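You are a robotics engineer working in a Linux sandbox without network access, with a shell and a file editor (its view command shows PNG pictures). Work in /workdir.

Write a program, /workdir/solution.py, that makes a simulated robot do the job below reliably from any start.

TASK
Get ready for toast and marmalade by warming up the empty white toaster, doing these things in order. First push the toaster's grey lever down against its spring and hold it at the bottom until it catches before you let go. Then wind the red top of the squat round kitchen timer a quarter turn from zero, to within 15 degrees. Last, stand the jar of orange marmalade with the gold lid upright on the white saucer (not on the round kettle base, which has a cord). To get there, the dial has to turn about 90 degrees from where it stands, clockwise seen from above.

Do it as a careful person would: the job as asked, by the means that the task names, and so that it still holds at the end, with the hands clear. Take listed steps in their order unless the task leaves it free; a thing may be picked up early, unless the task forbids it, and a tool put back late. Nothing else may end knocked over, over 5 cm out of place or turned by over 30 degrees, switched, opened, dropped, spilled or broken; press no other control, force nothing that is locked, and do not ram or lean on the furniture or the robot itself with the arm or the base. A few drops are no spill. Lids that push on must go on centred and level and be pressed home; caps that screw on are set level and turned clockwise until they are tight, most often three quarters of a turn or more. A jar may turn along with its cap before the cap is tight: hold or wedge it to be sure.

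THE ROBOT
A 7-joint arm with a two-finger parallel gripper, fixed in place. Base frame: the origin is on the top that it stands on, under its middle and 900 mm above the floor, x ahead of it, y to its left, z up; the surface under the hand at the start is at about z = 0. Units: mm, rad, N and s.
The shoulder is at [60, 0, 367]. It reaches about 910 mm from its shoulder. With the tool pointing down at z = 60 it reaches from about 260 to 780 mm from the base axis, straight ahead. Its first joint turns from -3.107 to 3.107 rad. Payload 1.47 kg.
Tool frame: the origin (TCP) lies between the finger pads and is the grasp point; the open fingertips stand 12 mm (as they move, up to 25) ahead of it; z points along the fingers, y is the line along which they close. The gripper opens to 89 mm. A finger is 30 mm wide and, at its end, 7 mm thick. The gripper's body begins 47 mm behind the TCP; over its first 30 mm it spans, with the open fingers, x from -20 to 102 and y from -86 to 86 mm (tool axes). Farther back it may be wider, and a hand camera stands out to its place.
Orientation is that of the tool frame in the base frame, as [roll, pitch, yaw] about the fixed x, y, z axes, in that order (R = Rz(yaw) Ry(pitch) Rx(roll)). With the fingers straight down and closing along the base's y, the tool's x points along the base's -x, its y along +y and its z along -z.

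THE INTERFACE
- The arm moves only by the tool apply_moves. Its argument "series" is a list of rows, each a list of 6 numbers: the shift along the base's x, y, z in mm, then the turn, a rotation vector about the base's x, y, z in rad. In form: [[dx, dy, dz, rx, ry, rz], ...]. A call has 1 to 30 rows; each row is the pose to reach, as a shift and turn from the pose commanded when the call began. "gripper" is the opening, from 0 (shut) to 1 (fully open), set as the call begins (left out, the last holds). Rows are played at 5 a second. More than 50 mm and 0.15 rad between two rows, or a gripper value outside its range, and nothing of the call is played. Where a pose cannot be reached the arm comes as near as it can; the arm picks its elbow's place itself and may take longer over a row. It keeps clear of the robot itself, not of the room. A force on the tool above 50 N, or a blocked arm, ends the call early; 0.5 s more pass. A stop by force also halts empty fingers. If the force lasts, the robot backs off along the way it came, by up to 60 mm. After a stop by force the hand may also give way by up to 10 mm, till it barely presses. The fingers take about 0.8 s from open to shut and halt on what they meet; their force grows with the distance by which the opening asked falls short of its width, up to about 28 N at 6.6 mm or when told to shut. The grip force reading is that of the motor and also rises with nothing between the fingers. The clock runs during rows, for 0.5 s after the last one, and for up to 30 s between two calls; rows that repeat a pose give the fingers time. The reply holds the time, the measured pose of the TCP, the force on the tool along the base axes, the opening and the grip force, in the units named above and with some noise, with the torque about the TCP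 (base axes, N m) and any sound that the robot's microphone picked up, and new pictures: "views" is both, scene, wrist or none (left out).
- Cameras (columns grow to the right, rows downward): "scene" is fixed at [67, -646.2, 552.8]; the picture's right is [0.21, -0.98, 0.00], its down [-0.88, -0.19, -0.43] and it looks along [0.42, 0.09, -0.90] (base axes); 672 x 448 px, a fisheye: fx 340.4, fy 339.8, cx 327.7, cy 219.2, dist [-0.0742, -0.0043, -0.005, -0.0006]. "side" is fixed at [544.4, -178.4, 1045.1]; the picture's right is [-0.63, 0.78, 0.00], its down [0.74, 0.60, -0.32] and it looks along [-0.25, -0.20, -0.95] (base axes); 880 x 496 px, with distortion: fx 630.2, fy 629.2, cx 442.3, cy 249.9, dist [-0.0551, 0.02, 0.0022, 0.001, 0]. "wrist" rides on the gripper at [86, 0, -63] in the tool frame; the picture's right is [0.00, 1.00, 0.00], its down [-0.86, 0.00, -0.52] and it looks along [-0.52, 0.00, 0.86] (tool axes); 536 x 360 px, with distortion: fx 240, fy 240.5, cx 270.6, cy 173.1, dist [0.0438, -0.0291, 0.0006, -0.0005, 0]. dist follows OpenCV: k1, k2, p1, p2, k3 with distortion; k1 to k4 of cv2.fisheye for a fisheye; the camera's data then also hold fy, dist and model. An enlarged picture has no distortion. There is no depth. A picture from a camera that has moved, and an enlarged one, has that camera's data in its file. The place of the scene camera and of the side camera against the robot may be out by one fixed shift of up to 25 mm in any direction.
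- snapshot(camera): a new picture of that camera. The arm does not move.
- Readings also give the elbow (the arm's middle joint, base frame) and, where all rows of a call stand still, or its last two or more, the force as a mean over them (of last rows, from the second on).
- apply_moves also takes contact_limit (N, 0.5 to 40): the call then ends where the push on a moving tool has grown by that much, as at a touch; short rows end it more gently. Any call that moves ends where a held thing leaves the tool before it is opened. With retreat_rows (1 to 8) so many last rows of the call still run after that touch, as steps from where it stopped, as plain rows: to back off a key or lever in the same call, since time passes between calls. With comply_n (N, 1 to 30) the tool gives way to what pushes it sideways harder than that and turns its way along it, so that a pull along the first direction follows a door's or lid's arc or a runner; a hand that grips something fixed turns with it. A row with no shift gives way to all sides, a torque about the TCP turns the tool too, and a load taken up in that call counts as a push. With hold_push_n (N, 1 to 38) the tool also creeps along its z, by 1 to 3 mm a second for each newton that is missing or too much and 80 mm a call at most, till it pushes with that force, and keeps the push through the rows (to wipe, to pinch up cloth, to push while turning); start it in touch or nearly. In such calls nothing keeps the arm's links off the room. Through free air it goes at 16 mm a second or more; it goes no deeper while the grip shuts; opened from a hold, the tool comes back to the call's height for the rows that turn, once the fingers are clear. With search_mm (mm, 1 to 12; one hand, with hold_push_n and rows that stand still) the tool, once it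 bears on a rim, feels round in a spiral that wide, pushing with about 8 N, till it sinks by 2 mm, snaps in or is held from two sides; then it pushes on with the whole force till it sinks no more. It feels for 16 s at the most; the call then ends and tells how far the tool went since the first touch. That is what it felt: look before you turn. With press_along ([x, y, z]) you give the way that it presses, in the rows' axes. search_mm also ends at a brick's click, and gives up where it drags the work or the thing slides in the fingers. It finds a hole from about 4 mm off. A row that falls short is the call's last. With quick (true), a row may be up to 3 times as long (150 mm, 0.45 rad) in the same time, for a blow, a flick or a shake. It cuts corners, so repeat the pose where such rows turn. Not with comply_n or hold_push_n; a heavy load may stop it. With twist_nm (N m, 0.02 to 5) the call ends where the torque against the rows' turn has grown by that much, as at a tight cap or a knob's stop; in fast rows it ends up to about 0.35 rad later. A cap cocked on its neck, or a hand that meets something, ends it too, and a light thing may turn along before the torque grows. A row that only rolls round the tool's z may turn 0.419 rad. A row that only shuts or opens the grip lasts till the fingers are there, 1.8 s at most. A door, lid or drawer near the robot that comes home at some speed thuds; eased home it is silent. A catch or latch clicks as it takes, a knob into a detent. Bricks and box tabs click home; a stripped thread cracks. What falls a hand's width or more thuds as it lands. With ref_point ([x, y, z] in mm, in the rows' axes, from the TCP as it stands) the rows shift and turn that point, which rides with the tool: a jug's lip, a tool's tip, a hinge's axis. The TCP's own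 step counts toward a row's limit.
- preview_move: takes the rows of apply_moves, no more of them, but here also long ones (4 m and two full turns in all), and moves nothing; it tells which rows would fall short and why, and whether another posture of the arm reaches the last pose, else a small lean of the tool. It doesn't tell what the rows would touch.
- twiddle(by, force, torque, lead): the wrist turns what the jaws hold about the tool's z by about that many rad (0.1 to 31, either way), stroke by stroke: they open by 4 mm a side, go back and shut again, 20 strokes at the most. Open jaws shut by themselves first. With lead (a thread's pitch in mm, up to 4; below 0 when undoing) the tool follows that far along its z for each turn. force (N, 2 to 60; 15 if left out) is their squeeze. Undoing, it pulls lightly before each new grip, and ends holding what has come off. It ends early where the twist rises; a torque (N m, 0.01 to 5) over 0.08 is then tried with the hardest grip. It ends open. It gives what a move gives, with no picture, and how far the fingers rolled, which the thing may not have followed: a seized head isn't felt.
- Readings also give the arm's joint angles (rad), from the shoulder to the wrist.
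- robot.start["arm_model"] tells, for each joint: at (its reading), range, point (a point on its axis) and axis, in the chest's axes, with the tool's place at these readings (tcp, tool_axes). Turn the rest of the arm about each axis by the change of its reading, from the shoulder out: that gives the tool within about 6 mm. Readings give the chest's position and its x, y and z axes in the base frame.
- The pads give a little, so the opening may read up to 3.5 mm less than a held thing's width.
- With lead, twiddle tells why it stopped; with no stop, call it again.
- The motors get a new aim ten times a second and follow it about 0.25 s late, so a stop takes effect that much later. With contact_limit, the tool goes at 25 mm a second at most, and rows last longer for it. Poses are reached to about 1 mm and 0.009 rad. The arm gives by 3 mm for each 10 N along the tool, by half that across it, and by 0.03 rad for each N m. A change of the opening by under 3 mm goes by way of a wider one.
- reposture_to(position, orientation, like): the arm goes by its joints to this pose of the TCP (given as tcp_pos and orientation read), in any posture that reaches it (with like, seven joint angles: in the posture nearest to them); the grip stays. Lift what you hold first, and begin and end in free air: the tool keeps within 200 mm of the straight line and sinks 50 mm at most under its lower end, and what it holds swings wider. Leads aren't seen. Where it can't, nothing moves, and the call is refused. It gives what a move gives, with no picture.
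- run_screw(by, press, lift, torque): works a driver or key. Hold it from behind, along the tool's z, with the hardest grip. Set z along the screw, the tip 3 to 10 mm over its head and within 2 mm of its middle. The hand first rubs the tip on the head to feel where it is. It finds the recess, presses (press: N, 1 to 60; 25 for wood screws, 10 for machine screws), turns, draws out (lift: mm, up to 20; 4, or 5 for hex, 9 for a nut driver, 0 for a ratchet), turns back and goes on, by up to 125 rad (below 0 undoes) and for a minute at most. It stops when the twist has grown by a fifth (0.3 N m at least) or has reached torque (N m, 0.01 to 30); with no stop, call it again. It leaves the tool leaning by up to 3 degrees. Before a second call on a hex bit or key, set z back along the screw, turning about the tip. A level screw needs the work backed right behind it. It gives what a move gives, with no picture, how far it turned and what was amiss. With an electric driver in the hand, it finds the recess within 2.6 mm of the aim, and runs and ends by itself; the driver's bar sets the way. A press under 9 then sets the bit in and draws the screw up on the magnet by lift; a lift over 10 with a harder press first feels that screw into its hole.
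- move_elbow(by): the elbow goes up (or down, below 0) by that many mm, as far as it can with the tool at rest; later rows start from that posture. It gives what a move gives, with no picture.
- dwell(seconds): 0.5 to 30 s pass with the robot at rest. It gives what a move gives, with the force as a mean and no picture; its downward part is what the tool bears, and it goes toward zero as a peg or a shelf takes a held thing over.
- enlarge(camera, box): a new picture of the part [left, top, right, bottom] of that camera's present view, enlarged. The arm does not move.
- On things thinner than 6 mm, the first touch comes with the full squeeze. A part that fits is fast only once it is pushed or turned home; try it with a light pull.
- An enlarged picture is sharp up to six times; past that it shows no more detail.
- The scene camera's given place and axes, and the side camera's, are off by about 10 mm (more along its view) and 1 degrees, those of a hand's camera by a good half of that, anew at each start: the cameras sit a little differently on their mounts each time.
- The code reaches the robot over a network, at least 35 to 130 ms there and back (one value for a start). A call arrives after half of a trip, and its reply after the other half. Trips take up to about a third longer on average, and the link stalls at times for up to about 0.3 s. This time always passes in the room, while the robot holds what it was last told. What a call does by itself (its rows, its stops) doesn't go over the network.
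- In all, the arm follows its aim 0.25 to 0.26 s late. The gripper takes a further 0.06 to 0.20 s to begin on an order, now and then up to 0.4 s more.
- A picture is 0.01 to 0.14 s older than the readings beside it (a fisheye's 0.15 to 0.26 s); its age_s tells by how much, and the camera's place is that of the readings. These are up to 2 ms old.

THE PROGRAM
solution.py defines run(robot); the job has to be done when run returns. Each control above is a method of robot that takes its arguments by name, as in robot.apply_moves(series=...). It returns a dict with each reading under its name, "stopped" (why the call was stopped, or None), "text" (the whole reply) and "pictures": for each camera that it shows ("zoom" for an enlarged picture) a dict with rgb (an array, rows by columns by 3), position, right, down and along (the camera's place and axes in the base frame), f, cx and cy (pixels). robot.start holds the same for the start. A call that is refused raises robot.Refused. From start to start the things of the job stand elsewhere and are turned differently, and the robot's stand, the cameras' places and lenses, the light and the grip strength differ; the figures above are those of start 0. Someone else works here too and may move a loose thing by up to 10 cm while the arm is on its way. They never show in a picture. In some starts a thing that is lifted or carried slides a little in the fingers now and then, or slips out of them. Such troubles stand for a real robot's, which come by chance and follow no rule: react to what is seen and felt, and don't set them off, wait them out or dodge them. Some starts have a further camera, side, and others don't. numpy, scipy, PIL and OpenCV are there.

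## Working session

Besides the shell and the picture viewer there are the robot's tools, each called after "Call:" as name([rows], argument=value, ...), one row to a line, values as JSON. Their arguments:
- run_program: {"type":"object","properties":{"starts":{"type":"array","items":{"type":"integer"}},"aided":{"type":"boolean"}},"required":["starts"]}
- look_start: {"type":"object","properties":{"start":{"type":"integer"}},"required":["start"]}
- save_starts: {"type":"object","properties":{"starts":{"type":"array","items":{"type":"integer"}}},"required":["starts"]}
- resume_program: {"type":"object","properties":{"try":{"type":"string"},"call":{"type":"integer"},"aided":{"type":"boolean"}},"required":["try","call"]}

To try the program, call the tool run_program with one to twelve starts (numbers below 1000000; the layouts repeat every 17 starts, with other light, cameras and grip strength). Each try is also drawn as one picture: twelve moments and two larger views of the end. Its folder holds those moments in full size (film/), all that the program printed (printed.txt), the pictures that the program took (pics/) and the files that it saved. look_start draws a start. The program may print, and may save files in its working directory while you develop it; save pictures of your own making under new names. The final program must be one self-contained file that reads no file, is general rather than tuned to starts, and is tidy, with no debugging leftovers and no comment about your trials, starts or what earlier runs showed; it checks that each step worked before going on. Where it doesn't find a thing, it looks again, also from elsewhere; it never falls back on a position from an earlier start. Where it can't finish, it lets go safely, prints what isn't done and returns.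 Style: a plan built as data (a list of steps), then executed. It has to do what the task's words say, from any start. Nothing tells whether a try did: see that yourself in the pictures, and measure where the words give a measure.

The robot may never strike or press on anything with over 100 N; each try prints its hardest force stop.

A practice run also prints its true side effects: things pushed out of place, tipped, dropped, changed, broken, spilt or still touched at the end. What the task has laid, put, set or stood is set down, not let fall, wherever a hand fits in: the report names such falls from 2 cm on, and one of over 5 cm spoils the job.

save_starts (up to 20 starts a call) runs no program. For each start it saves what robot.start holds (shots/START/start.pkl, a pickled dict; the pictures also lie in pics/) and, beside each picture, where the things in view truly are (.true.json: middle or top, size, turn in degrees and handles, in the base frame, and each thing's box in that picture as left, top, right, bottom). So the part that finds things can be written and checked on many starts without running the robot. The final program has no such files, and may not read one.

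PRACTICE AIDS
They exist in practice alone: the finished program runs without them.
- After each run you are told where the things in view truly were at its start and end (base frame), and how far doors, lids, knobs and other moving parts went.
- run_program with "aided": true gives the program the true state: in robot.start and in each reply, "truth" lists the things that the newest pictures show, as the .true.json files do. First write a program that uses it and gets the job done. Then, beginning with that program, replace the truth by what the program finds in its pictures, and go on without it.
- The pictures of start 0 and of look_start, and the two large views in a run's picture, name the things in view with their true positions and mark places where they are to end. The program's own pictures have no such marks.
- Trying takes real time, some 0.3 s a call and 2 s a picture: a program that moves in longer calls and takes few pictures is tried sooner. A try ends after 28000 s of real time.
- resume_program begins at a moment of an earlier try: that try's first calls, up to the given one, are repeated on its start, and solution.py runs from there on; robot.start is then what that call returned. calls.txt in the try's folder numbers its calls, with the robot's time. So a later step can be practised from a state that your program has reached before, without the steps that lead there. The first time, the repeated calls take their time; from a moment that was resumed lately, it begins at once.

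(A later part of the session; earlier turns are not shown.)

```bash
cd /workdir; mkdir -p dev; cat > dev/summ.py <<'E'
import pickle, json, glob, sys, os
import numpy as np
for i in map(int,sys.argv[1:]):
    s=pickle.load(open(f'shots/{i}/start.pkl','rb'))
    th={}
    for f in glob.glob(f'shots/{i}/pics/*.true.json'):
        for t in json.load(open(f))['things']:
            th.setdefault(t['name'],t).setdefault('seen',[]).append(os.path.basename(f)[4:-10])
    print('==',i,s['tcp_pos'],s['orientation'],s['joint angles'],list(s['pictures']),s['pictures']['scene']['position'],s['pictures']['scene']['rgb'].shape, s['pictures']['wrist']['f'])
    for n,t in sorted(th.items()):
        print('   ',n,{k:v for k,v in t.items() if k not in('name','box','moves','axis','tilt')})
E
python3 dev/summ.py $(seq 0 16)
```

```text
== 0 [256.6, -326.1, 424.0] [3.141, 0.001, -3.14] [-1.134, -0.335, 0.089, 2.1, 0.031, 1.375, 2.082] ['scene', 'wrist', 'side'] [  67.  -646.2  552.8] (448, 672, 3) 240.0
    dial {'centre': [279.0, -235.0, 48.0], 'pivot': [279.0, -235.0, 39.0], 'now': 0.0, 'shut_open': [0.0, 355.0], 'seen': ['wrist', 'side', 'scene']}
    drink bottle cap {'centre': [349.0, -26.0, 195.0], 'size': [67.0, 67.0, 26.0], 'yaw': -93.0, 'foot_top_z': [182.0, 208.0], 'seen': ['wrist', 'side', 'scene']}
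    kitchen timer {'centre': [279.0, -235.0, 17.0], 'size': [62.0, 62.0, 34.0], 'yaw': 43.0, 'foot_top_z': [0.0, 35.0], 'seen': ['wrist', 'side', 'scene']}
    lid {'centre': [283.0, -455.0, 100.0], 'size': [61.0, 61.0, 14.0], 'yaw': -156.0, 'foot_top_z': [92.0, 107.0], 'seen': ['wrist', 'side', 'scene']}
    orange marmalade jar {'centre': [283.0, -456.0, 52.0], 'size': [72.0, 72.0, 103.0], 'yaw': -156.0, 'foot_top_z': [0.0, 104.0], 'seen': ['wrist', 'side', 'scene']}
    saucer {'centre': [561.0, -588.0, 10.0], 'size': [150.0, 150.0, 20.0], 'yaw': 45.0, 'foot_top_z': [0.0, 21.0], 'seen': ['wrist', 'side', 'scene']}
    toaster lever {'centre': [666.0, -393.0, 120.0], 'handles': [[571.0, -418.0, 148.0]], 'now': -0.0, 'shut_open': [0.0, 58.0], 'seen': ['wrist', 'side', 'scene']}
== 1 [409.9, -214.7, 346.2] [-3.142, 0.0, 3.141] [-0.775, -0.213, 0.208, 2.206, 0.049, 1.143, 2.55] ['scene', 'wrist', 'side'] [  69.2 -655.2  714.2] (448, 672, 3) 240.0
    chilli jar lid {'centre': [507.0, -12.0, 130.0], 'size': [41.0, 41.0, 20.0], 'yaw': -53.0, 'foot_top_z': [107.0, 152.0], 'seen': ['wrist', 'side', 'scene']}
    cloves jar {'centre': [570.0, -37.0, 106.0], 'size': [41.0, 41.0, 97.0], 'yaw': -53.0, 'foot_top_z': [63.0, 150.0], 'seen': ['wrist', 'side', 'scene']}
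    cloves jar lid {'centre': [542.0, -58.0, 130.0], 'size': [41.0, 41.0, 20.0], 'yaw': -53.0, 'foot_top_z': [107.0, 152.0], 'seen': ['wrist', 'side', 'scene']}
    cumin jar lid {'centre': [523.0, -73.0, 78.0], 'size': [41.0, 41.0, 20.0], 'yaw': -53.0, 'foot_top_z': [55.0, 100.0], 'seen': ['wrist', 'side', 'scene']}
    dial {'centre': [270.0, -317.0, 48.0], 'pivot': [270.0, -317.0, 39.0], 'now': 0.0, 'shut_open': [0.0, 355.0], 'seen': ['wrist', 'side', 'scene']}
    drink bottle {'centre': [419.0, -97.0, 102.0], 'size': [90.0, 90.0, 203.0], 'yaw': -93.0, 'foot_top_z': [0.0, 203.0], 'seen': ['wrist', 'side', 'scene']}
    drink bottle cap {'centre': [419.0, -97.0, 195.0], 'size': [67.0, 67.0, 26.0], 'yaw': -93.0, 'foot_top_z': [182.0, 208.0], 'seen': ['wrist', 'side', 'scene']}
    garlic jar lid {'centre': [389.0, 54.0, 114.0], 'size': [53.0, 53.0, 22.0], 'yaw': -47.0, 'foot_top_z': [103.0, 125.0], 'seen': ['wrist', 'side', 'scene']}
    mustard powder box {'centre': [502.0, 118.0, 254.0], 'size': [66.0, 40.0, 88.0], 'yaw': -73.0, 'foot_top_z': [210.0, 298.0], 'seen': ['wrist', 'side', 'scene']}
    orange marmalade jar {'centre': [317.0, -500.0, 52.0], 'size': [72.0, 72.0, 103.0], 'yaw': 52.0, 'foot_top_z': [0.0, 104.0], 'seen': ['wrist', 'side', 'scene']}
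    oregano jar lid {'centre': [558.0, -119.0, 78.0], 'size': [41.0, 41.0, 20.0], 'yaw': -53.0, 'foot_top_z': [55.0, 100.0], 'seen': ['wrist', 'side', 'scene']}
    paprika jar lid {'centre': [488.0, -26.0, 78.0], 'size': [41.0, 41.0, 20.0], 'yaw': -53.0, 'foot_top_z': [55.0, 100.0], 'seen': ['wrist', 'side', 'scene']}
    saucer {'centre': [573.0, -672.0, 10.0], 'size': [150.0, 150.0, 20.0], 'yaw': -45.0, 'foot_top_z': [0.0, 20.0], 'seen': ['wrist', 'side', 'scene']}
    thyme jar {'centre': [605.0, -83.0, 106.0], 'size': [41.0, 41.0, 97.0], 'yaw': -53.0, 'foot_top_z': [63.0, 150.0], 'seen': ['wrist', 'side', 'scene']}
    thyme jar lid {'centre': [577.0, -104.0, 130.0], 'size': [41.0, 41.0, 20.0], 'yaw': -53.0, 'foot_top_z': [107.0, 152.0], 'seen': ['wrist', 'side', 'scene']}
    toaster lever {'centre': [737.0, -463.0, 120.0], 'handles': [[642.0, -489.0, 148.0]], 'now': -0.0, 'shut_open': [0.0, 58.0], 'seen': ['wrist', 'side', 'scene']}
== 2 [277.8, -334.0, 407.5] [-3.141, 0.0, 3.142] [-1.075, -0.274, 0.072, 2.093, 0.019, 1.323, 2.131] ['scene', 'wrist', 'side'] [ 382.7 -638.9  714.6] (448, 672, 3) 240.0
    dial {'centre': [288.0, -287.0, 48.0], 'pivot': [288.0, -287.0, 39.0], 'now': 0.0, 'shut_open': [0.0, 355.0], 'seen': ['wrist', 'side', 'scene']}
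    drink bottle {'centre': [384.0, -62.0, 102.0], 'size': [90.0, 90.0, 203.0], 'yaw': -93.0, 'foot_top_z': [0.0, 203.0], 'seen': ['wrist', 'side', 'scene']}
    drink bottle cap {'centre': [384.0, -62.0, 195.0], 'size': [67.0, 67.0, 26.0], 'yaw': -93.0, 'foot_top_z': [182.0, 208.0], 'seen': ['wrist', 'side', 'scene']}
    kitchen timer {'centre': [288.0, -287.0, 17.0], 'size': [62.0, 62.0, 34.0], 'yaw': -79.0, 'foot_top_z': [0.0, 35.0], 'seen': ['wrist', 'side', 'scene']}
    lid {'centre': [396.0, -599.0, 100.0], 'size': [61.0, 61.0, 14.0], 'yaw': 132.0, 'foot_top_z': [92.0, 108.0], 'seen': ['wrist', 'side', 'scene']}
    orange marmalade jar {'centre': [396.0, -600.0, 52.0], 'size': [72.0, 72.0, 103.0], 'yaw': 132.0, 'foot_top_z': [0.0, 104.0], 'seen': ['wrist', 'side', 'scene']}
    saucer {'centre': [537.0, -636.0, 10.0], 'size': [150.0, 150.0, 20.0], 'yaw': -45.0, 'foot_top_z': [0.0, 20.0], 'seen': ['wrist', 'side', 'scene']}
    toaster lever {'centre': [701.0, -428.0, 120.0], 'handles': [[606.0, -454.0, 148.0]], 'now': -0.0, 'shut_open': [0.0, 58.0], 'seen': ['wrist', 'side', 'scene']}
== 3 [-38.9, -466.8, 434.4] [-3.142, 0.0, 3.142] [-1.794, -0.007, 0.014, 1.742, 0.0, 1.407, 1.361] ['scene', 'wrist', 'side'] [  72.6 -481.5  721.5] (448, 672, 3) 240.0
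    dial {'centre': [130.0, -318.0, 48.0], 'pivot': [130.0, -318.0, 40.0], 'now': 0.0, 'shut_open': [0.0, 355.0], 'seen': ['wrist', 'side', 'scene']}
    orange marmalade jar {'centre': [376.0, -536.0, 52.0], 'size': [72.0, 72.0, 103.0], 'yaw': -133.0, 'foot_top_z': [0.0, 103.0], 'seen': ['wrist', 'side', 'scene']}
    saucer {'centre': [538.0, -636.0, 10.0], 'size': [150.0, 150.0, 20.0], 'yaw': -45.0, 'foot_top_z': [0.0, 20.0], 'seen': ['wrist', 'side', 'scene']}
    toaster lever {'centre': [702.0, -428.0, 120.0], 'handles': [[606.0, -453.0, 148.0]], 'now': -0.0, 'shut_open': [0.0, 58.0], 'seen': ['wrist', 'side', 'scene']}
== 4 [79.7, -504.1, 379.3] [3.142, 0.0, -3.142] [-1.506, 0.089, -0.028, 1.784, 0.002, 1.269, 1.607] ['scene', 'wrist', 'side'] [ 235.3 -494.3  712.3] (448, 672, 3) 240.0
    dial {'centre': [263.0, -259.0, 48.0], 'pivot': [263.0, -259.0, 39.0], 'now': 0.0, 'shut_open': [0.0, 355.0], 'seen': ['wrist', 'side', 'scene']}
    lid {'centre': [394.0, -578.0, 100.0], 'size': [61.0, 61.0, 14.0], 'yaw': -63.0, 'foot_top_z': [92.0, 107.0], 'seen': ['wrist', 'side', 'scene']}
    orange marmalade jar {'centre': [393.0, -579.0, 52.0], 'size': [72.0, 72.0, 103.0], 'yaw': -63.0, 'foot_top_z': [0.0, 104.0], 'seen': ['wrist', 'side', 'scene']}
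    saucer {'centre': [538.0, -636.0, 10.0], 'size': [150.0, 150.0, 20.0], 'yaw': -45.0, 'foot_top_z': [0.0, 20.0], 'seen': ['wrist', 'side', 'scene']}
    toaster lever {'centre': [702.0, -428.0, 120.0], 'handles': [[606.0, -453.0, 148.0]], 'now': -0.0, 'shut_open': [0.0, 58.0], 'seen': ['wrist', 'side', 'scene']}
== 5 [182.5, -383.0, 406.6] [3.141, 0.0, -3.142] [-1.361, -0.264, 0.087, 2.084, 0.023, 1.319, 1.859] ['scene', 'wrist', 'side'] [ 419.4 -641.9  714.8] (448, 672, 3) 240.0
    dial {'centre': [317.0, -501.0, 48.0], 'pivot': [316.0, -501.0, 40.0], 'now': 0.0, 'shut_open': [0.0, 355.0], 'seen': ['wrist', 'side', 'scene']}
    drink bottle cap {'centre': [384.0, -62.0, 195.0], 'size': [67.0, 67.0, 26.0], 'yaw': -93.0, 'foot_top_z': [182.0, 208.0], 'seen': ['wrist', 'side', 'scene']}
    kitchen timer {'centre': [316.0, -501.0, 18.0], 'size': [62.0, 62.0, 34.0], 'yaw': -126.0, 'foot_top_z': [0.0, 35.0], 'seen': ['wrist', 'side', 'scene']}
    lid {'centre': [404.0, -580.0, 100.0], 'size': [61.0, 61.0, 14.0], 'yaw': -142.0, 'foot_top_z': [92.0, 107.0], 'seen': ['wrist', 'side', 'scene']}
    orange marmalade jar {'centre': [404.0, -580.0, 52.0], 'size': [72.0, 72.0, 103.0], 'yaw': -142.0, 'foot_top_z': [0.0, 104.0], 'seen': ['wrist', 'side', 'scene']}
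    saucer {'centre': [537.0, -636.0, 10.0], 'size': [150.0, 150.0, 20.0], 'yaw': -45.0, 'foot_top_z': [0.0, 20.0], 'seen': ['wrist', 'side', 'scene']}
    toaster lever {'centre': [701.0, -428.0, 120.0], 'handles': [[606.0, -454.0, 148.0]], 'now': -0.0, 'shut_open': [0.0, 58.0], 'seen': ['wrist', 'side', 'scene']}
== 6 [458.5, -64.5, 366.1] [-3.141, 0.0, -3.14] [-1.676, -0.867, 1.112, 2.122, 0.754, 1.518, 2.335] ['scene', 'wrist', 'side'] [  64.5 -621.9  724.3] (448, 672, 3) 240.0
    chilli jar {'centre': [465.0, 80.0, 106.0], 'size': [41.0, 41.0, 97.0], 'yaw': -53.0, 'foot_top_z': [63.0, 150.0], 'seen': ['wrist', 'side', 'scene']}
    chilli jar lid {'centre': [437.0, 59.0, 130.0], 'size': [41.0, 41.0, 20.0], 'yaw': -53.0, 'foot_top_z': [107.0, 152.0], 'seen': ['wrist', 'side', 'scene']}
    cloves jar {'centre': [499.0, 34.0, 106.0], 'size': [41.0, 41.0, 97.0], 'yaw': -53.0, 'foot_top_z': [63.0, 150.0], 'seen': ['wrist', 'side', 'scene']}
    cloves jar lid {'centre': [472.0, 13.0, 130.0], 'size': [41.0, 41.0, 20.0], 'yaw': -53.0, 'foot_top_z': [107.0, 152.0], 'seen': ['wrist', 'side', 'scene']}
    cumin jar lid {'centre': [452.0, -2.0, 78.0], 'size': [41.0, 41.0, 20.0], 'yaw': -53.0, 'foot_top_z': [55.0, 100.0], 'seen': ['wrist', 'side', 'scene']}
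    dial {'centre': [226.0, -251.0, 48.0], 'pivot': [226.0, -251.0, 39.0], 'now': 0.0, 'shut_open': [0.0, 355.0], 'seen': ['wrist', 'side', 'scene']}
    drink bottle {'centre': [349.0, -26.0, 102.0], 'size': [90.0, 90.0, 203.0], 'yaw': -93.0, 'foot_top_z': [0.0, 203.0], 'seen': ['wrist', 'side', 'scene']}
    drink bottle cap {'centre': [349.0, -26.0, 195.0], 'size': [67.0, 67.0, 26.0], 'yaw': -93.0, 'foot_top_z': [182.0, 208.0], 'seen': ['wrist', 'side', 'scene']}
    kettle plug {'centre': [730.0, -128.0, 358.0], 'size': [36.0, 38.0, 43.0], 'yaw': -45.0, 'foot_top_z': [339.0, 377.0], 'seen': ['wrist', 'side', 'scene']}
    mustard powder box {'centre': [431.0, 188.0, 254.0], 'size': [66.0, 40.0, 88.0], 'yaw': -73.0, 'foot_top_z': [210.0, 298.0], 'seen': ['wrist', 'side', 'scene']}
    orange marmalade jar {'centre': [368.0, -523.0, 52.0], 'size': [72.0, 72.0, 103.0], 'yaw': -45.0, 'foot_top_z': [0.0, 103.0], 'seen': ['wrist', 'side', 'scene']}
    oregano jar lid {'centre': [487.0, -48.0, 78.0], 'size': [41.0, 41.0, 20.0], 'yaw': -53.0, 'foot_top_z': [55.0, 100.0], 'seen': ['wrist', 'side', 'scene']}
    saucer {'centre': [543.0, -616.0, 10.0], 'size': [150.0, 150.0, 20.0], 'yaw': -41.0, 'foot_top_z': [0.0, 21.0], 'seen': ['wrist', 'side', 'scene']}
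    thyme jar {'centre': [534.0, -13.0, 106.0], 'size': [41.0, 41.0, 97.0], 'yaw': -53.0, 'foot_top_z': [63.0, 150.0], 'seen': ['wrist', 'side', 'scene']}
    thyme jar lid {'centre': [507.0, -34.0, 130.0], 'size': [41.0, 41.0, 20.0], 'yaw': -53.0, 'foot_top_z': [107.0, 152.0], 'seen': ['wrist', 'side', 'scene']}
    toaster lever {'centre': [666.0, -393.0, 120.0], 'handles': [[571.0, -418.0, 148.0]], 'now': -0.0, 'shut_open': [0.0, 58.0], 'seen': ['wrist', 'side', 'scene']}
== 7 [-18.6, -464.3, 433.9] [-3.138, -0.002, 3.141] [-1.759, -0.03, 0.021, 1.77, 0.0, 1.4, 1.401] ['scene', 'wrist', 'side'] [ 246.2 -630.7  565.7] (448, 672, 3) 240.0
    dial {'centre': [288.0, -303.0, 48.0], 'pivot': [288.0, -303.0, 39.0], 'now': 0.0, 'shut_open': [0.0, 355.0], 'seen': ['wrist', 'side', 'scene']}
    orange marmalade jar {'centre': [316.0, -496.0, 52.0], 'size': [72.0, 72.0, 103.0], 'yaw': 131.0, 'foot_top_z': [0.0, 104.0], 'seen': ['wrist', 'side', 'scene']}
    saucer {'centre': [538.0, -636.0, 10.0], 'size': [150.0, 150.0, 20.0], 'yaw': -45.0, 'foot_top_z': [0.0, 20.0], 'seen': ['wrist', 'side', 'scene']}
    toaster lever {'centre': [702.0, -428.0, 120.0], 'handles': [[606.0, -453.0, 148.0]], 'now': -0.0, 'shut_open': [0.0, 58.0], 'seen': ['wrist', 'side', 'scene']}
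== 8 [141.0, -488.0, 359.8] [-3.142, 0.0, -3.14] [-1.389, 0.065, -0.017, 1.871, 0.002, 1.208, 1.733] ['scene', 'wrist', 'side'] [ 410.1 -509.6  711.4] (448, 672, 3) 240.0
    dial {'centre': [253.0, -374.0, 48.0], 'pivot': [253.0, -374.0, 39.0], 'now': 0.0, 'shut_open': [0.0, 355.0], 'seen': ['wrist', 'side', 'scene']}
    kitchen timer {'centre': [253.0, -374.0, 17.0], 'size': [62.0, 62.0, 34.0], 'yaw': -59.0, 'foot_top_z': [0.0, 35.0], 'seen': ['wrist', 'side', 'scene']}
    lid {'centre': [403.0, -558.0, 100.0], 'size': [61.0, 61.0, 14.0], 'yaw': -45.0, 'foot_top_z': [93.0, 107.0], 'seen': ['wrist', 'side', 'scene']}
    orange marmalade jar {'centre': [403.0, -558.0, 52.0], 'size': [72.0, 72.0, 103.0], 'yaw': -45.0, 'foot_top_z': [0.0, 103.0], 'seen': ['wrist', 'side', 'scene']}
    saucer {'centre': [538.0, -636.0, 10.0], 'size': [150.0, 150.0, 20.0], 'yaw': -45.0, 'foot_top_z': [0.0, 20.0], 'seen': ['wrist', 'side', 'scene']}
    toaster lever {'centre': [702.0, -428.0, 120.0], 'handles': [[606.0, -453.0, 148.0]], 'now': -0.0, 'shut_open': [0.0, 58.0], 'seen': ['wrist', 'side', 'scene']}
== 9 [455.6, -82.3, 336.3] [-3.141, 0.0, -3.14] [-1.754, -0.937, 1.162, 2.18, 0.836, 1.494, 2.243] ['scene', 'wrist', 'side'] [  68.9 -617.8  734.2] (448, 672, 3) 240.0
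    chilli jar {'centre': [500.0, 44.0, 106.0], 'size': [41.0, 41.0, 97.0], 'yaw': -53.0, 'foot_top_z': [63.0, 150.0], 'seen': ['wrist', 'side', 'scene']}
    chilli jar lid {'centre': [472.0, 23.0, 130.0], 'size': [41.0, 41.0, 20.0], 'yaw': -53.0, 'foot_top_z': [107.0, 152.0], 'seen': ['wrist', 'side', 'scene']}
    cloves jar {'centre': [535.0, -2.0, 106.0], 'size': [41.0, 41.0, 97.0], 'yaw': -53.0, 'foot_top_z': [63.0, 150.0], 'seen': ['wrist', 'side', 'scene']}
    cloves jar lid {'centre': [507.0, -23.0, 130.0], 'size': [41.0, 41.0, 20.0], 'yaw': -53.0, 'foot_top_z': [107.0, 152.0], 'seen': ['wrist', 'side', 'scene']}
    cumin jar lid {'centre': [488.0, -37.0, 78.0], 'size': [41.0, 41.0, 20.0], 'yaw': -53.0, 'foot_top_z': [55.0, 100.0], 'seen': ['wrist', 'side', 'scene']}
    dial {'centre': [270.0, -333.0, 48.0], 'pivot': [270.0, -333.0, 39.0], 'now': 0.0, 'shut_open': [0.0, 355.0], 'seen': ['wrist', 'side', 'scene']}
    drink bottle {'centre': [384.0, -61.0, 102.0], 'size': [90.0, 90.0, 203.0], 'yaw': -93.0, 'foot_top_z': [0.0, 203.0], 'seen': ['wrist', 'side', 'scene']}
    drink bottle cap {'centre': [384.0, -61.0, 195.0], 'size': [67.0, 67.0, 26.0], 'yaw': -93.0, 'foot_top_z': [182.0, 208.0], 'seen': ['wrist', 'side', 'scene']}
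    mustard powder box {'centre': [467.0, 153.0, 254.0], 'size': [66.0, 40.0, 88.0], 'yaw': -73.0, 'foot_top_z': [210.0, 298.0], 'seen': ['wrist', 'side', 'scene']}
    orange marmalade jar {'centre': [406.0, -574.0, 52.0], 'size': [72.0, 72.0, 103.0], 'yaw': -21.0, 'foot_top_z': [0.0, 103.0], 'seen': ['wrist', 'side', 'scene']}
    oregano jar lid {'centre': [523.0, -84.0, 78.0], 'size': [41.0, 41.0, 20.0], 'yaw': -53.0, 'foot_top_z': [55.0, 100.0], 'seen': ['wrist', 'side', 'scene']}
    paprika jar lid {'centre': [453.0, 9.0, 78.0], 'size': [41.0, 41.0, 20.0], 'yaw': -53.0, 'foot_top_z': [55.0, 100.0], 'seen': ['wrist', 'side', 'scene']}
    saucer {'centre': [538.0, -636.0, 10.0], 'size': [150.0, 150.0, 20.0], 'yaw': -45.0, 'foot_top_z': [0.0, 20.0], 'seen': ['wrist', 'side', 'scene']}
    thyme jar {'centre': [570.0, -48.0, 106.0], 'size': [41.0, 41.0, 97.0], 'yaw': -53.0, 'foot_top_z': [63.0, 150.0], 'seen': ['wrist', 'side', 'scene']}
    thyme jar lid {'centre': [542.0, -69.0, 130.0], 'size': [41.0, 41.0, 20.0], 'yaw': -53.0, 'foot_top_z': [107.0, 152.0], 'seen': ['wrist', 'side', 'scene']}
    toaster lever {'centre': [702.0, -428.0, 120.0], 'handles': [[606.0, -453.0, 148.0]], 'now': -0.0, 'shut_open': [0.0, 58.0], 'seen': ['wrist', 'side', 'scene']}
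== 10 [416.5, -320.9, 351.3] [-3.141, 0.0, -3.142] [-0.71, 0.017, -0.023, 1.95, 0.0, 1.175, 2.407] ['scene', 'wrist', 'side'] [  73.4 -645.7  556.7] (448, 672, 3) 240.0
    browning dial {'centre': [607.0, -422.0, 52.0], 'handles': [[603.0, -423.0, 52.0]], 'pivot': [614.0, -420.0, 52.0], 'now': 0.0, 'shut_open': [0.0, 270.0], 'seen': ['wrist', 'side', 'scene']}
    cloves jar lid {'centre': [507.0, -23.0, 130.0], 'size': [41.0, 41.0, 20.0], 'yaw': -53.0, 'foot_top_z': [107.0, 152.0], 'seen': ['wrist', 'side', 'scene']}
    cumin jar lid {'centre': [488.0, -37.0, 78.0], 'size': [41.0, 41.0, 20.0], 'yaw': -53.0, 'foot_top_z': [55.0, 100.0], 'seen': ['wrist', 'side', 'scene']}
    dial {'centre': [315.0, -514.0, 48.0], 'pivot': [315.0, -514.0, 40.0], 'now': 0.0, 'shut_open': [0.0, 355.0], 'seen': ['wrist', 'side', 'scene']}
    drink bottle {'centre': [384.0, -61.0, 102.0], 'size': [90.0, 90.0, 203.0], 'yaw': -93.0, 'foot_top_z': [0.0, 203.0], 'seen': ['wrist', 'side', 'scene']}
    drink bottle cap {'centre': [384.0, -61.0, 195.0], 'size': [67.0, 67.0, 26.0], 'yaw': -93.0, 'foot_top_z': [182.0, 208.0], 'seen': ['wrist', 'side', 'scene']}
    kettle base {'centre': [504.0, -394.0, 12.0], 'size': [183.0, 183.0, 23.0], 'yaw': -83.0, 'foot_top_z': [0.0, 23.0], 'seen': ['wrist', 'side', 'scene']}
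    kettle cord {'centre': [688.0, -202.0, 96.0], 'corners': [[758.0, -171.0, 308.0], [525.0, -281.0, 5.0], [521.0, -302.0, 7.0], [755.0, -182.0, 150.0]], 'top_z': 322.0, 'seen': ['wrist', 'side', 'scene']}
    kettle plug {'centre': [766.0, -163.0, 358.0], 'size': [36.0, 38.0, 43.0], 'yaw': -45.0, 'foot_top_z': [339.0, 377.0], 'seen': ['wrist', 'side', 'scene']}
    kitchen timer {'centre': [314.0, -514.0, 18.0], 'size': [62.0, 62.0, 34.0], 'yaw': -147.0, 'foot_top_z': [0.0, 35.0], 'seen': ['wrist', 'side', 'scene']}
    lid {'centre': [229.0, -380.0, 100.0], 'size': [61.0, 61.0, 14.0], 'yaw': 176.0, 'foot_top_z': [93.0, 107.0], 'seen': ['wrist', 'side', 'scene']}
    orange marmalade jar {'centre': [229.0, -380.0, 52.0], 'size': [72.0, 72.0, 103.0], 'yaw': 176.0, 'foot_top_z': [0.0, 103.0], 'seen': ['wrist', 'side', 'scene']}
    oregano jar lid {'centre': [523.0, -84.0, 78.0], 'size': [41.0, 41.0, 20.0], 'yaw': -53.0, 'foot_top_z': [55.0, 100.0], 'seen': ['wrist', 'side', 'scene']}
    saucer {'centre': [538.0, -636.0, 10.0], 'size': [150.0, 150.0, 20.0], 'yaw': -45.0, 'foot_top_z': [0.0, 20.0], 'seen': ['wrist', 'side', 'scene']}
    thyme jar lid {'centre': [542.0, -69.0, 130.0], 'size': [41.0, 41.0, 20.0], 'yaw': -53.0, 'foot_top_z': [107.0, 152.0], 'seen': ['wrist', 'side', 'scene']}
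    toaster lever {'centre': [702.0, -428.0, 120.0], 'handles': [[606.0, -453.0, 148.0]], 'now': -0.0, 'shut_open': [0.0, 58.0], 'seen': ['wrist', 'side', 'scene']}
== 11 [421.2, -106.0, 400.9] [-3.141, 0.0, -3.141] [-0.735, -0.379, 0.377, 2.175, 0.141, 1.323, 2.724] ['scene', 'wrist', 'side'] [  89.3 -504.1  582.3] (448, 672, 3) 240.0
    chilli jar lid {'centre': [472.0, 23.0, 130.0], 'size': [41.0, 41.0, 20.0], 'yaw': -53.0, 'foot_top_z': [107.0, 152.0], 'seen': ['wrist', 'side', 'scene']}
    cloves jar {'centre': [535.0, -2.0, 106.0], 'size': [41.0, 41.0, 97.0], 'yaw': -53.0, 'foot_top_z': [63.0, 150.0], 'seen': ['wrist', 'side', 'scene']}
    cloves jar lid {'centre': [507.0, -23.0, 130.0], 'size': [41.0, 41.0, 20.0], 'yaw': -53.0, 'foot_top_z': [107.0, 152.0], 'seen': ['wrist', 'side', 'scene']}
    cumin jar lid {'centre': [488.0, -37.0, 78.0], 'size': [41.0, 41.0, 20.0], 'yaw': -53.0, 'foot_top_z': [55.0, 100.0], 'seen': ['wrist', 'side', 'scene']}
    dial {'centre': [214.0, -340.0, 48.0], 'pivot': [214.0, -340.0, 39.0], 'now': 0.0, 'shut_open': [0.0, 355.0], 'seen': ['wrist', 'side', 'scene']}
    drink bottle {'centre': [384.0, -61.0, 102.0], 'size': [90.0, 90.0, 203.0], 'yaw': -93.0, 'foot_top_z': [0.0, 203.0], 'seen': ['wrist', 'side', 'scene']}
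    drink bottle cap {'centre': [384.0, -61.0, 195.0], 'size': [67.0, 67.0, 26.0], 'yaw': -93.0, 'foot_top_z': [182.0, 208.0], 'seen': ['wrist', 'side', 'scene']}
    kettle plug {'centre': [766.0, -163.0, 358.0], 'size': [36.0, 38.0, 43.0], 'yaw': -45.0, 'foot_top_z': [339.0, 377.0], 'seen': ['wrist', 'side', 'scene']}
    mustard powder box {'centre': [467.0, 153.0, 254.0], 'size': [66.0, 40.0, 88.0], 'yaw': -73.0, 'foot_top_z': [210.0, 298.0], 'seen': ['wrist', 'side', 'scene']}
    orange marmalade jar {'centre': [348.0, -540.0, 52.0], 'size': [72.0, 72.0, 103.0], 'yaw': 106.0, 'foot_top_z': [0.0, 104.0], 'seen': ['wrist', 'side', 'scene']}
    oregano jar lid {'centre': [523.0, -84.0, 78.0], 'size': [41.0, 41.0, 20.0], 'yaw': -53.0, 'foot_top_z': [55.0, 100.0], 'seen': ['wrist', 'side', 'scene']}
    paprika jar lid {'centre': [453.0, 9.0, 78.0], 'size': [41.0, 41.0, 20.0], 'yaw': -53.0, 'foot_top_z': [55.0, 100.0], 'seen': ['wrist', 'side', 'scene']}
    saucer {'centre': [538.0, -636.0, 10.0], 'size': [150.0, 150.0, 20.0], 'yaw': -45.0, 'foot_top_z': [0.0, 20.0], 'seen': ['wrist', 'side', 'scene']}
    thyme jar {'centre': [570.0, -48.0, 106.0], 'size': [41.0, 41.0, 97.0], 'yaw': -53.0, 'foot_top_z': [63.0, 150.0], 'seen': ['wrist', 'side', 'scene']}
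    thyme jar lid {'centre': [542.0, -69.0, 130.0], 'size': [41.0, 41.0, 20.0], 'yaw': -53.0, 'foot_top_z': [107.0, 152.0], 'seen': ['wrist', 'side', 'scene']}
    toaster lever {'centre': [702.0, -428.0, 120.0], 'handles': [[606.0, -453.0, 148.0]], 'now': -0.0, 'shut_open': [0.0, 58.0], 'seen': ['wrist', 'side', 'scene']}
== 12 [221.5, -432.1, 366.6] [3.142, 0.0, -3.141] [-1.232, -0.051, 0.017, 1.983, 0.002, 1.21, 1.927] ['scene', 'wrist', 'side'] [  49.6 -619.3  723.1] (448, 672, 3) 240.0
    dial {'centre': [275.0, -433.0, 48.0], 'pivot': [275.0, -433.0, 39.0], 'now': 0.0, 'shut_open': [0.0, 355.0], 'seen': ['wrist', 'side', 'scene']}
    drink bottle cap {'centre': [419.0, -97.0, 195.0], 'size': [67.0, 67.0, 26.0], 'yaw': -93.0, 'foot_top_z': [182.0, 208.0], 'seen': ['wrist', 'side', 'scene']}
    kitchen timer {'centre': [275.0, -433.0, 17.0], 'size': [62.0, 62.0, 34.0], 'yaw': -62.0, 'foot_top_z': [0.0, 35.0], 'seen': ['wrist', 'side', 'scene']}
    lid {'centre': [389.0, -580.0, 100.0], 'size': [61.0, 61.0, 14.0], 'yaw': 35.0, 'foot_top_z': [92.0, 107.0], 'seen': ['wrist', 'side', 'scene']}
    orange marmalade jar {'centre': [388.0, -581.0, 52.0], 'size': [72.0, 72.0, 103.0], 'yaw': 35.0, 'foot_top_z': [0.0, 104.0], 'seen': ['wrist', 'side', 'scene']}
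    saucer {'centre': [573.0, -672.0, 10.0], 'size': [150.0, 150.0, 20.0], 'yaw': -45.0, 'foot_top_z': [0.0, 20.0], 'seen': ['wrist', 'side', 'scene']}
    toaster lever {'centre': [737.0, -463.0, 120.0], 'handles': [[642.0, -489.0, 148.0]], 'now': -0.0, 'shut_open': [0.0, 58.0], 'seen': ['wrist', 'side', 'scene']}
== 13 [269.0, -278.1, 402.9] [-3.141, 0.0, 3.141] [-1.044, -0.449, 0.096, 2.251, 0.042, 1.337, 2.175] ['scene', 'wrist', 'side'] [ 391.  -511.4  711.6] (448, 672, 3) 240.0
    cloves jar lid {'centre': [507.0, -23.0, 130.0], 'size': [41.0, 41.0, 20.0], 'yaw': -53.0, 'foot_top_z': [107.0, 152.0], 'seen': ['wrist', 'side', 'scene']}
    dial {'centre': [243.0, -390.0, 48.0], 'pivot': [243.0, -390.0, 39.0], 'now': 0.0, 'shut_open': [0.0, 355.0], 'seen': ['wrist', 'side', 'scene']}
    drink bottle {'centre': [384.0, -62.0, 102.0], 'size': [90.0, 90.0, 203.0], 'yaw': -93.0, 'foot_top_z': [0.0, 203.0], 'seen': ['wrist', 'side', 'scene']}
    drink bottle cap {'centre': [384.0, -62.0, 195.0], 'size': [67.0, 67.0, 26.0], 'yaw': -93.0, 'foot_top_z': [182.0, 208.0], 'seen': ['wrist', 'side', 'scene']}
    kitchen timer {'centre': [243.0, -390.0, 17.0], 'size': [62.0, 62.0, 34.0], 'yaw': -1.0, 'foot_top_z': [0.0, 35.0], 'seen': ['wrist', 'side', 'scene']}
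    lid {'centre': [331.0, -505.0, 100.0], 'size': [61.0, 61.0, 14.0], 'yaw': 68.0, 'foot_top_z': [92.0, 107.0], 'seen': ['wrist', 'side', 'scene']}
    orange marmalade jar {'centre': [331.0, -505.0, 52.0], 'size': [72.0, 72.0, 103.0], 'yaw': 68.0, 'foot_top_z': [0.0, 104.0], 'seen': ['wrist', 'side', 'scene']}
    saucer {'centre': [537.0, -636.0, 10.0], 'size': [150.0, 150.0, 20.0], 'yaw': -45.0, 'foot_top_z': [0.0, 20.0], 'seen': ['wrist', 'side', 'scene']}
    thyme jar lid {'centre': [542.0, -69.0, 130.0], 'size': [41.0, 41.0, 20.0], 'yaw': -53.0, 'foot_top_z': [107.0, 152.0], 'seen': ['wrist', 'side', 'scene']}
    toaster lever {'centre': [701.0, -428.0, 120.0], 'handles': [[606.0, -454.0, 148.0]], 'now': -0.0, 'shut_open': [0.0, 58.0], 'seen': ['wrist', 'side', 'scene']}
== 14 [147.3, -449.0, 392.5] [-3.141, 0.0, 3.142] [-1.407, -0.073, 0.026, 1.934, 0.002, 1.279, 1.759] ['scene', 'wrist', 'side'] [  41.2 -637.5  711.9] (448, 672, 3) 240.0
    dial {'centre': [238.0, -378.0, 48.0], 'pivot': [238.0, -378.0, 39.0], 'now': 0.0, 'shut_open': [0.0, 355.0], 'seen': ['wrist', 'side', 'scene']}
    kitchen timer {'centre': [238.0, -378.0, 17.0], 'size': [62.0, 62.0, 34.0], 'yaw': -180.0, 'foot_top_z': [0.0, 35.0], 'seen': ['wrist', 'side', 'scene']}
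    lid {'centre': [346.0, -525.0, 100.0], 'size': [61.0, 61.0, 14.0], 'yaw': 54.0, 'foot_top_z': [92.0, 107.0], 'seen': ['wrist', 'side', 'scene']}
    orange marmalade jar {'centre': [346.0, -526.0, 52.0], 'size': [72.0, 72.0, 103.0], 'yaw': 54.0, 'foot_top_z': [0.0, 104.0], 'seen': ['wrist', 'side', 'scene']}
    saucer {'centre': [538.0, -636.0, 10.0], 'size': [150.0, 150.0, 20.0], 'yaw': -45.0, 'foot_top_z': [0.0, 20.0], 'seen': ['wrist', 'side', 'scene']}
    toaster lever {'centre': [702.0, -428.0, 120.0], 'handles': [[606.0, -453.0, 148.0]], 'now': -0.0, 'shut_open': [0.0, 58.0], 'seen': ['wrist', 'side', 'scene']}
== 15 [48.4, -401.3, 330.7] [-3.141, 0.0, -3.141] [-1.688, -0.229, 0.082, 2.271, 0.021, 1.098, 1.524] ['scene', 'wrist', 'side'] [ 422.8 -493.   716.7] (448, 672, 3) 240.0
    dial {'centre': [192.0, -327.0, 48.0], 'pivot': [192.0, -327.0, 39.0], 'now': 0.0, 'shut_open': [0.0, 355.0], 'seen': ['wrist', 'side', 'scene']}
    kitchen timer {'centre': [192.0, -327.0, 17.0], 'size': [62.0, 62.0, 34.0], 'yaw': -29.0, 'foot_top_z': [0.0, 35.0], 'seen': ['wrist', 'side', 'scene']}
    lid {'centre': [383.0, -563.0, 100.0], 'size': [61.0, 61.0, 14.0], 'yaw': -129.0, 'foot_top_z': [92.0, 107.0], 'seen': ['wrist', 'side', 'scene']}
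    orange marmalade jar {'centre': [383.0, -563.0, 52.0], 'size': [72.0, 72.0, 103.0], 'yaw': -129.0, 'foot_top_z': [0.0, 104.0], 'seen': ['wrist', 'side', 'scene']}
    saucer {'centre': [537.0, -636.0, 10.0], 'size': [150.0, 150.0, 20.0], 'yaw': -45.0, 'foot_top_z': [0.0, 20.0], 'seen': ['wrist', 'side', 'scene']}
    toaster lever {'centre': [701.0, -428.0, 120.0], 'handles': [[606.0, -454.0, 148.0]], 'now': -0.0, 'shut_open': [0.0, 58.0], 'seen': ['wrist', 'side', 'scene']}
== 16 [340.5, -313.5, 435.1] [-3.141, 0.0, 3.141] [-0.864, -0.197, 0.021, 1.943, 0.003, 1.398, 2.297] ['scene', 'wrist', 'side'] [  89.3 -502.5  581.6] (448, 672, 3) 240.0
    cloves jar lid {'centre': [542.0, -58.0, 130.0], 'size': [41.0, 41.0, 20.0], 'yaw': -53.0, 'foot_top_z': [107.0, 152.0], 'seen': ['wrist', 'side', 'scene']}
    dial {'centre': [291.0, -361.0, 48.0], 'pivot': [291.0, -361.0, 39.0], 'now': 0.0, 'shut_open': [0.0, 355.0], 'seen': ['wrist', 'side', 'scene']}
    drink bottle {'centre': [419.0, -97.0, 102.0], 'size': [90.0, 90.0, 203.0], 'yaw': -93.0, 'foot_top_z': [0.0, 203.0], 'seen': ['wrist', 'side', 'scene']}
    drink bottle cap {'centre': [419.0, -97.0, 195.0], 'size': [67.0, 67.0, 26.0], 'yaw': -93.0, 'foot_top_z': [182.0, 208.0], 'seen': ['wrist', 'side', 'scene']}
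    kitchen timer {'centre': [291.0, -361.0, 17.0], 'size': [62.0, 62.0, 34.0], 'yaw': 56.0, 'foot_top_z': [0.0, 35.0], 'seen': ['wrist', 'side', 'scene']}
    lid {'centre': [408.0, -590.0, 100.0], 'size': [61.0, 61.0, 14.0], 'yaw': 124.0, 'foot_top_z': [92.0, 107.0], 'seen': ['wrist', 'side', 'scene']}
    orange marmalade jar {'centre': [408.0, -591.0, 52.0], 'size': [72.0, 72.0, 103.0], 'yaw': 124.0, 'foot_top_z': [0.0, 104.0], 'seen': ['wrist', 'side', 'scene']}
    saucer {'centre': [573.0, -672.0, 10.0], 'size': [150.0, 150.0, 20.0], 'yaw': -45.0, 'foot_top_z': [0.0, 20.0], 'seen': ['wrist', 'side', 'scene']}
    thyme jar lid {'centre': [577.0, -105.0, 130.0], 'size': [41.0, 41.0, 20.0], 'yaw': -53.0, 'foot_top_z': [107.0, 152.0], 'seen': ['wrist', 'side', 'scene']}
    toaster lever {'centre': [737.0, -463.0, 120.0], 'handles': [[641.0, -489.0, 148.0]], 'now': -0.0, 'shut_open': [0.0, 58.0], 'seen': ['wrist', 'side', 'scene']}
```

```bash
cd /workdir; cat > dev/mont.py <<'E'
import sys, cv2, numpy as np
def mont(files,cols,out,scale=1.0,labels=None):
    ims=[cv2.imread(f) if isinstance(f,str) else f for f in files]
    ims=[cv2.resize(i,None,fx=scale,fy=scale,interpolation=cv2.INTER_AREA if scale<1 else cv2.INTER_CUBIC) for i in ims]
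    h=max(i.shape[0] for i in ims); w=max(i.shape[1] for i in ims)
    rows=(len(ims)+cols-1)//cols
    M=np.zeros((rows*h,cols*w,3),np.uint8)
    for k,i in enumerate(ims):
        r,c=divmod(k,cols); M[r*h:r*h+i.shape[0],c*w:c*w+i.shape[1]]=i
        l=labels[k] if labels else (files[k][-30:] if isinstance(files[k],str) else str(k))
        cv2.putText(M,l,(c*w+3,r*h+14),0,0.45,(0,255,255),1)
    cv2.imwrite(out,M)
if __name__=='__main__':
    mont(sys.argv[4:],int(sys.argv[2]),sys.argv[1],float(sys.argv[3]))
E
python3 dev/mont.py dev/m1.png 3 1 $(for i in 0 1 2 3 4 5 6 7 8; do echo shots/$i/pics/000_scene.png; done)
python3 dev/mont.py dev/m2.png 3 1 $(for i in 9 10 11 12 13 14 15 16; do echo shots/$i/pics/000_scene.png; done)
python3 dev/mont.py dev/m3.png 3 1 $(for i in 0 1 2 3 4 5 6 7 8; do echo shots/$i/pics/000_wrist.png; done)
python3 dev/mont.py dev/m4.png 3 1 $(for i in 9 10 11 12 13 14 15 16; do echo shots/$i/pics/000_wrist.png; done)
```

```text
(no output)
```

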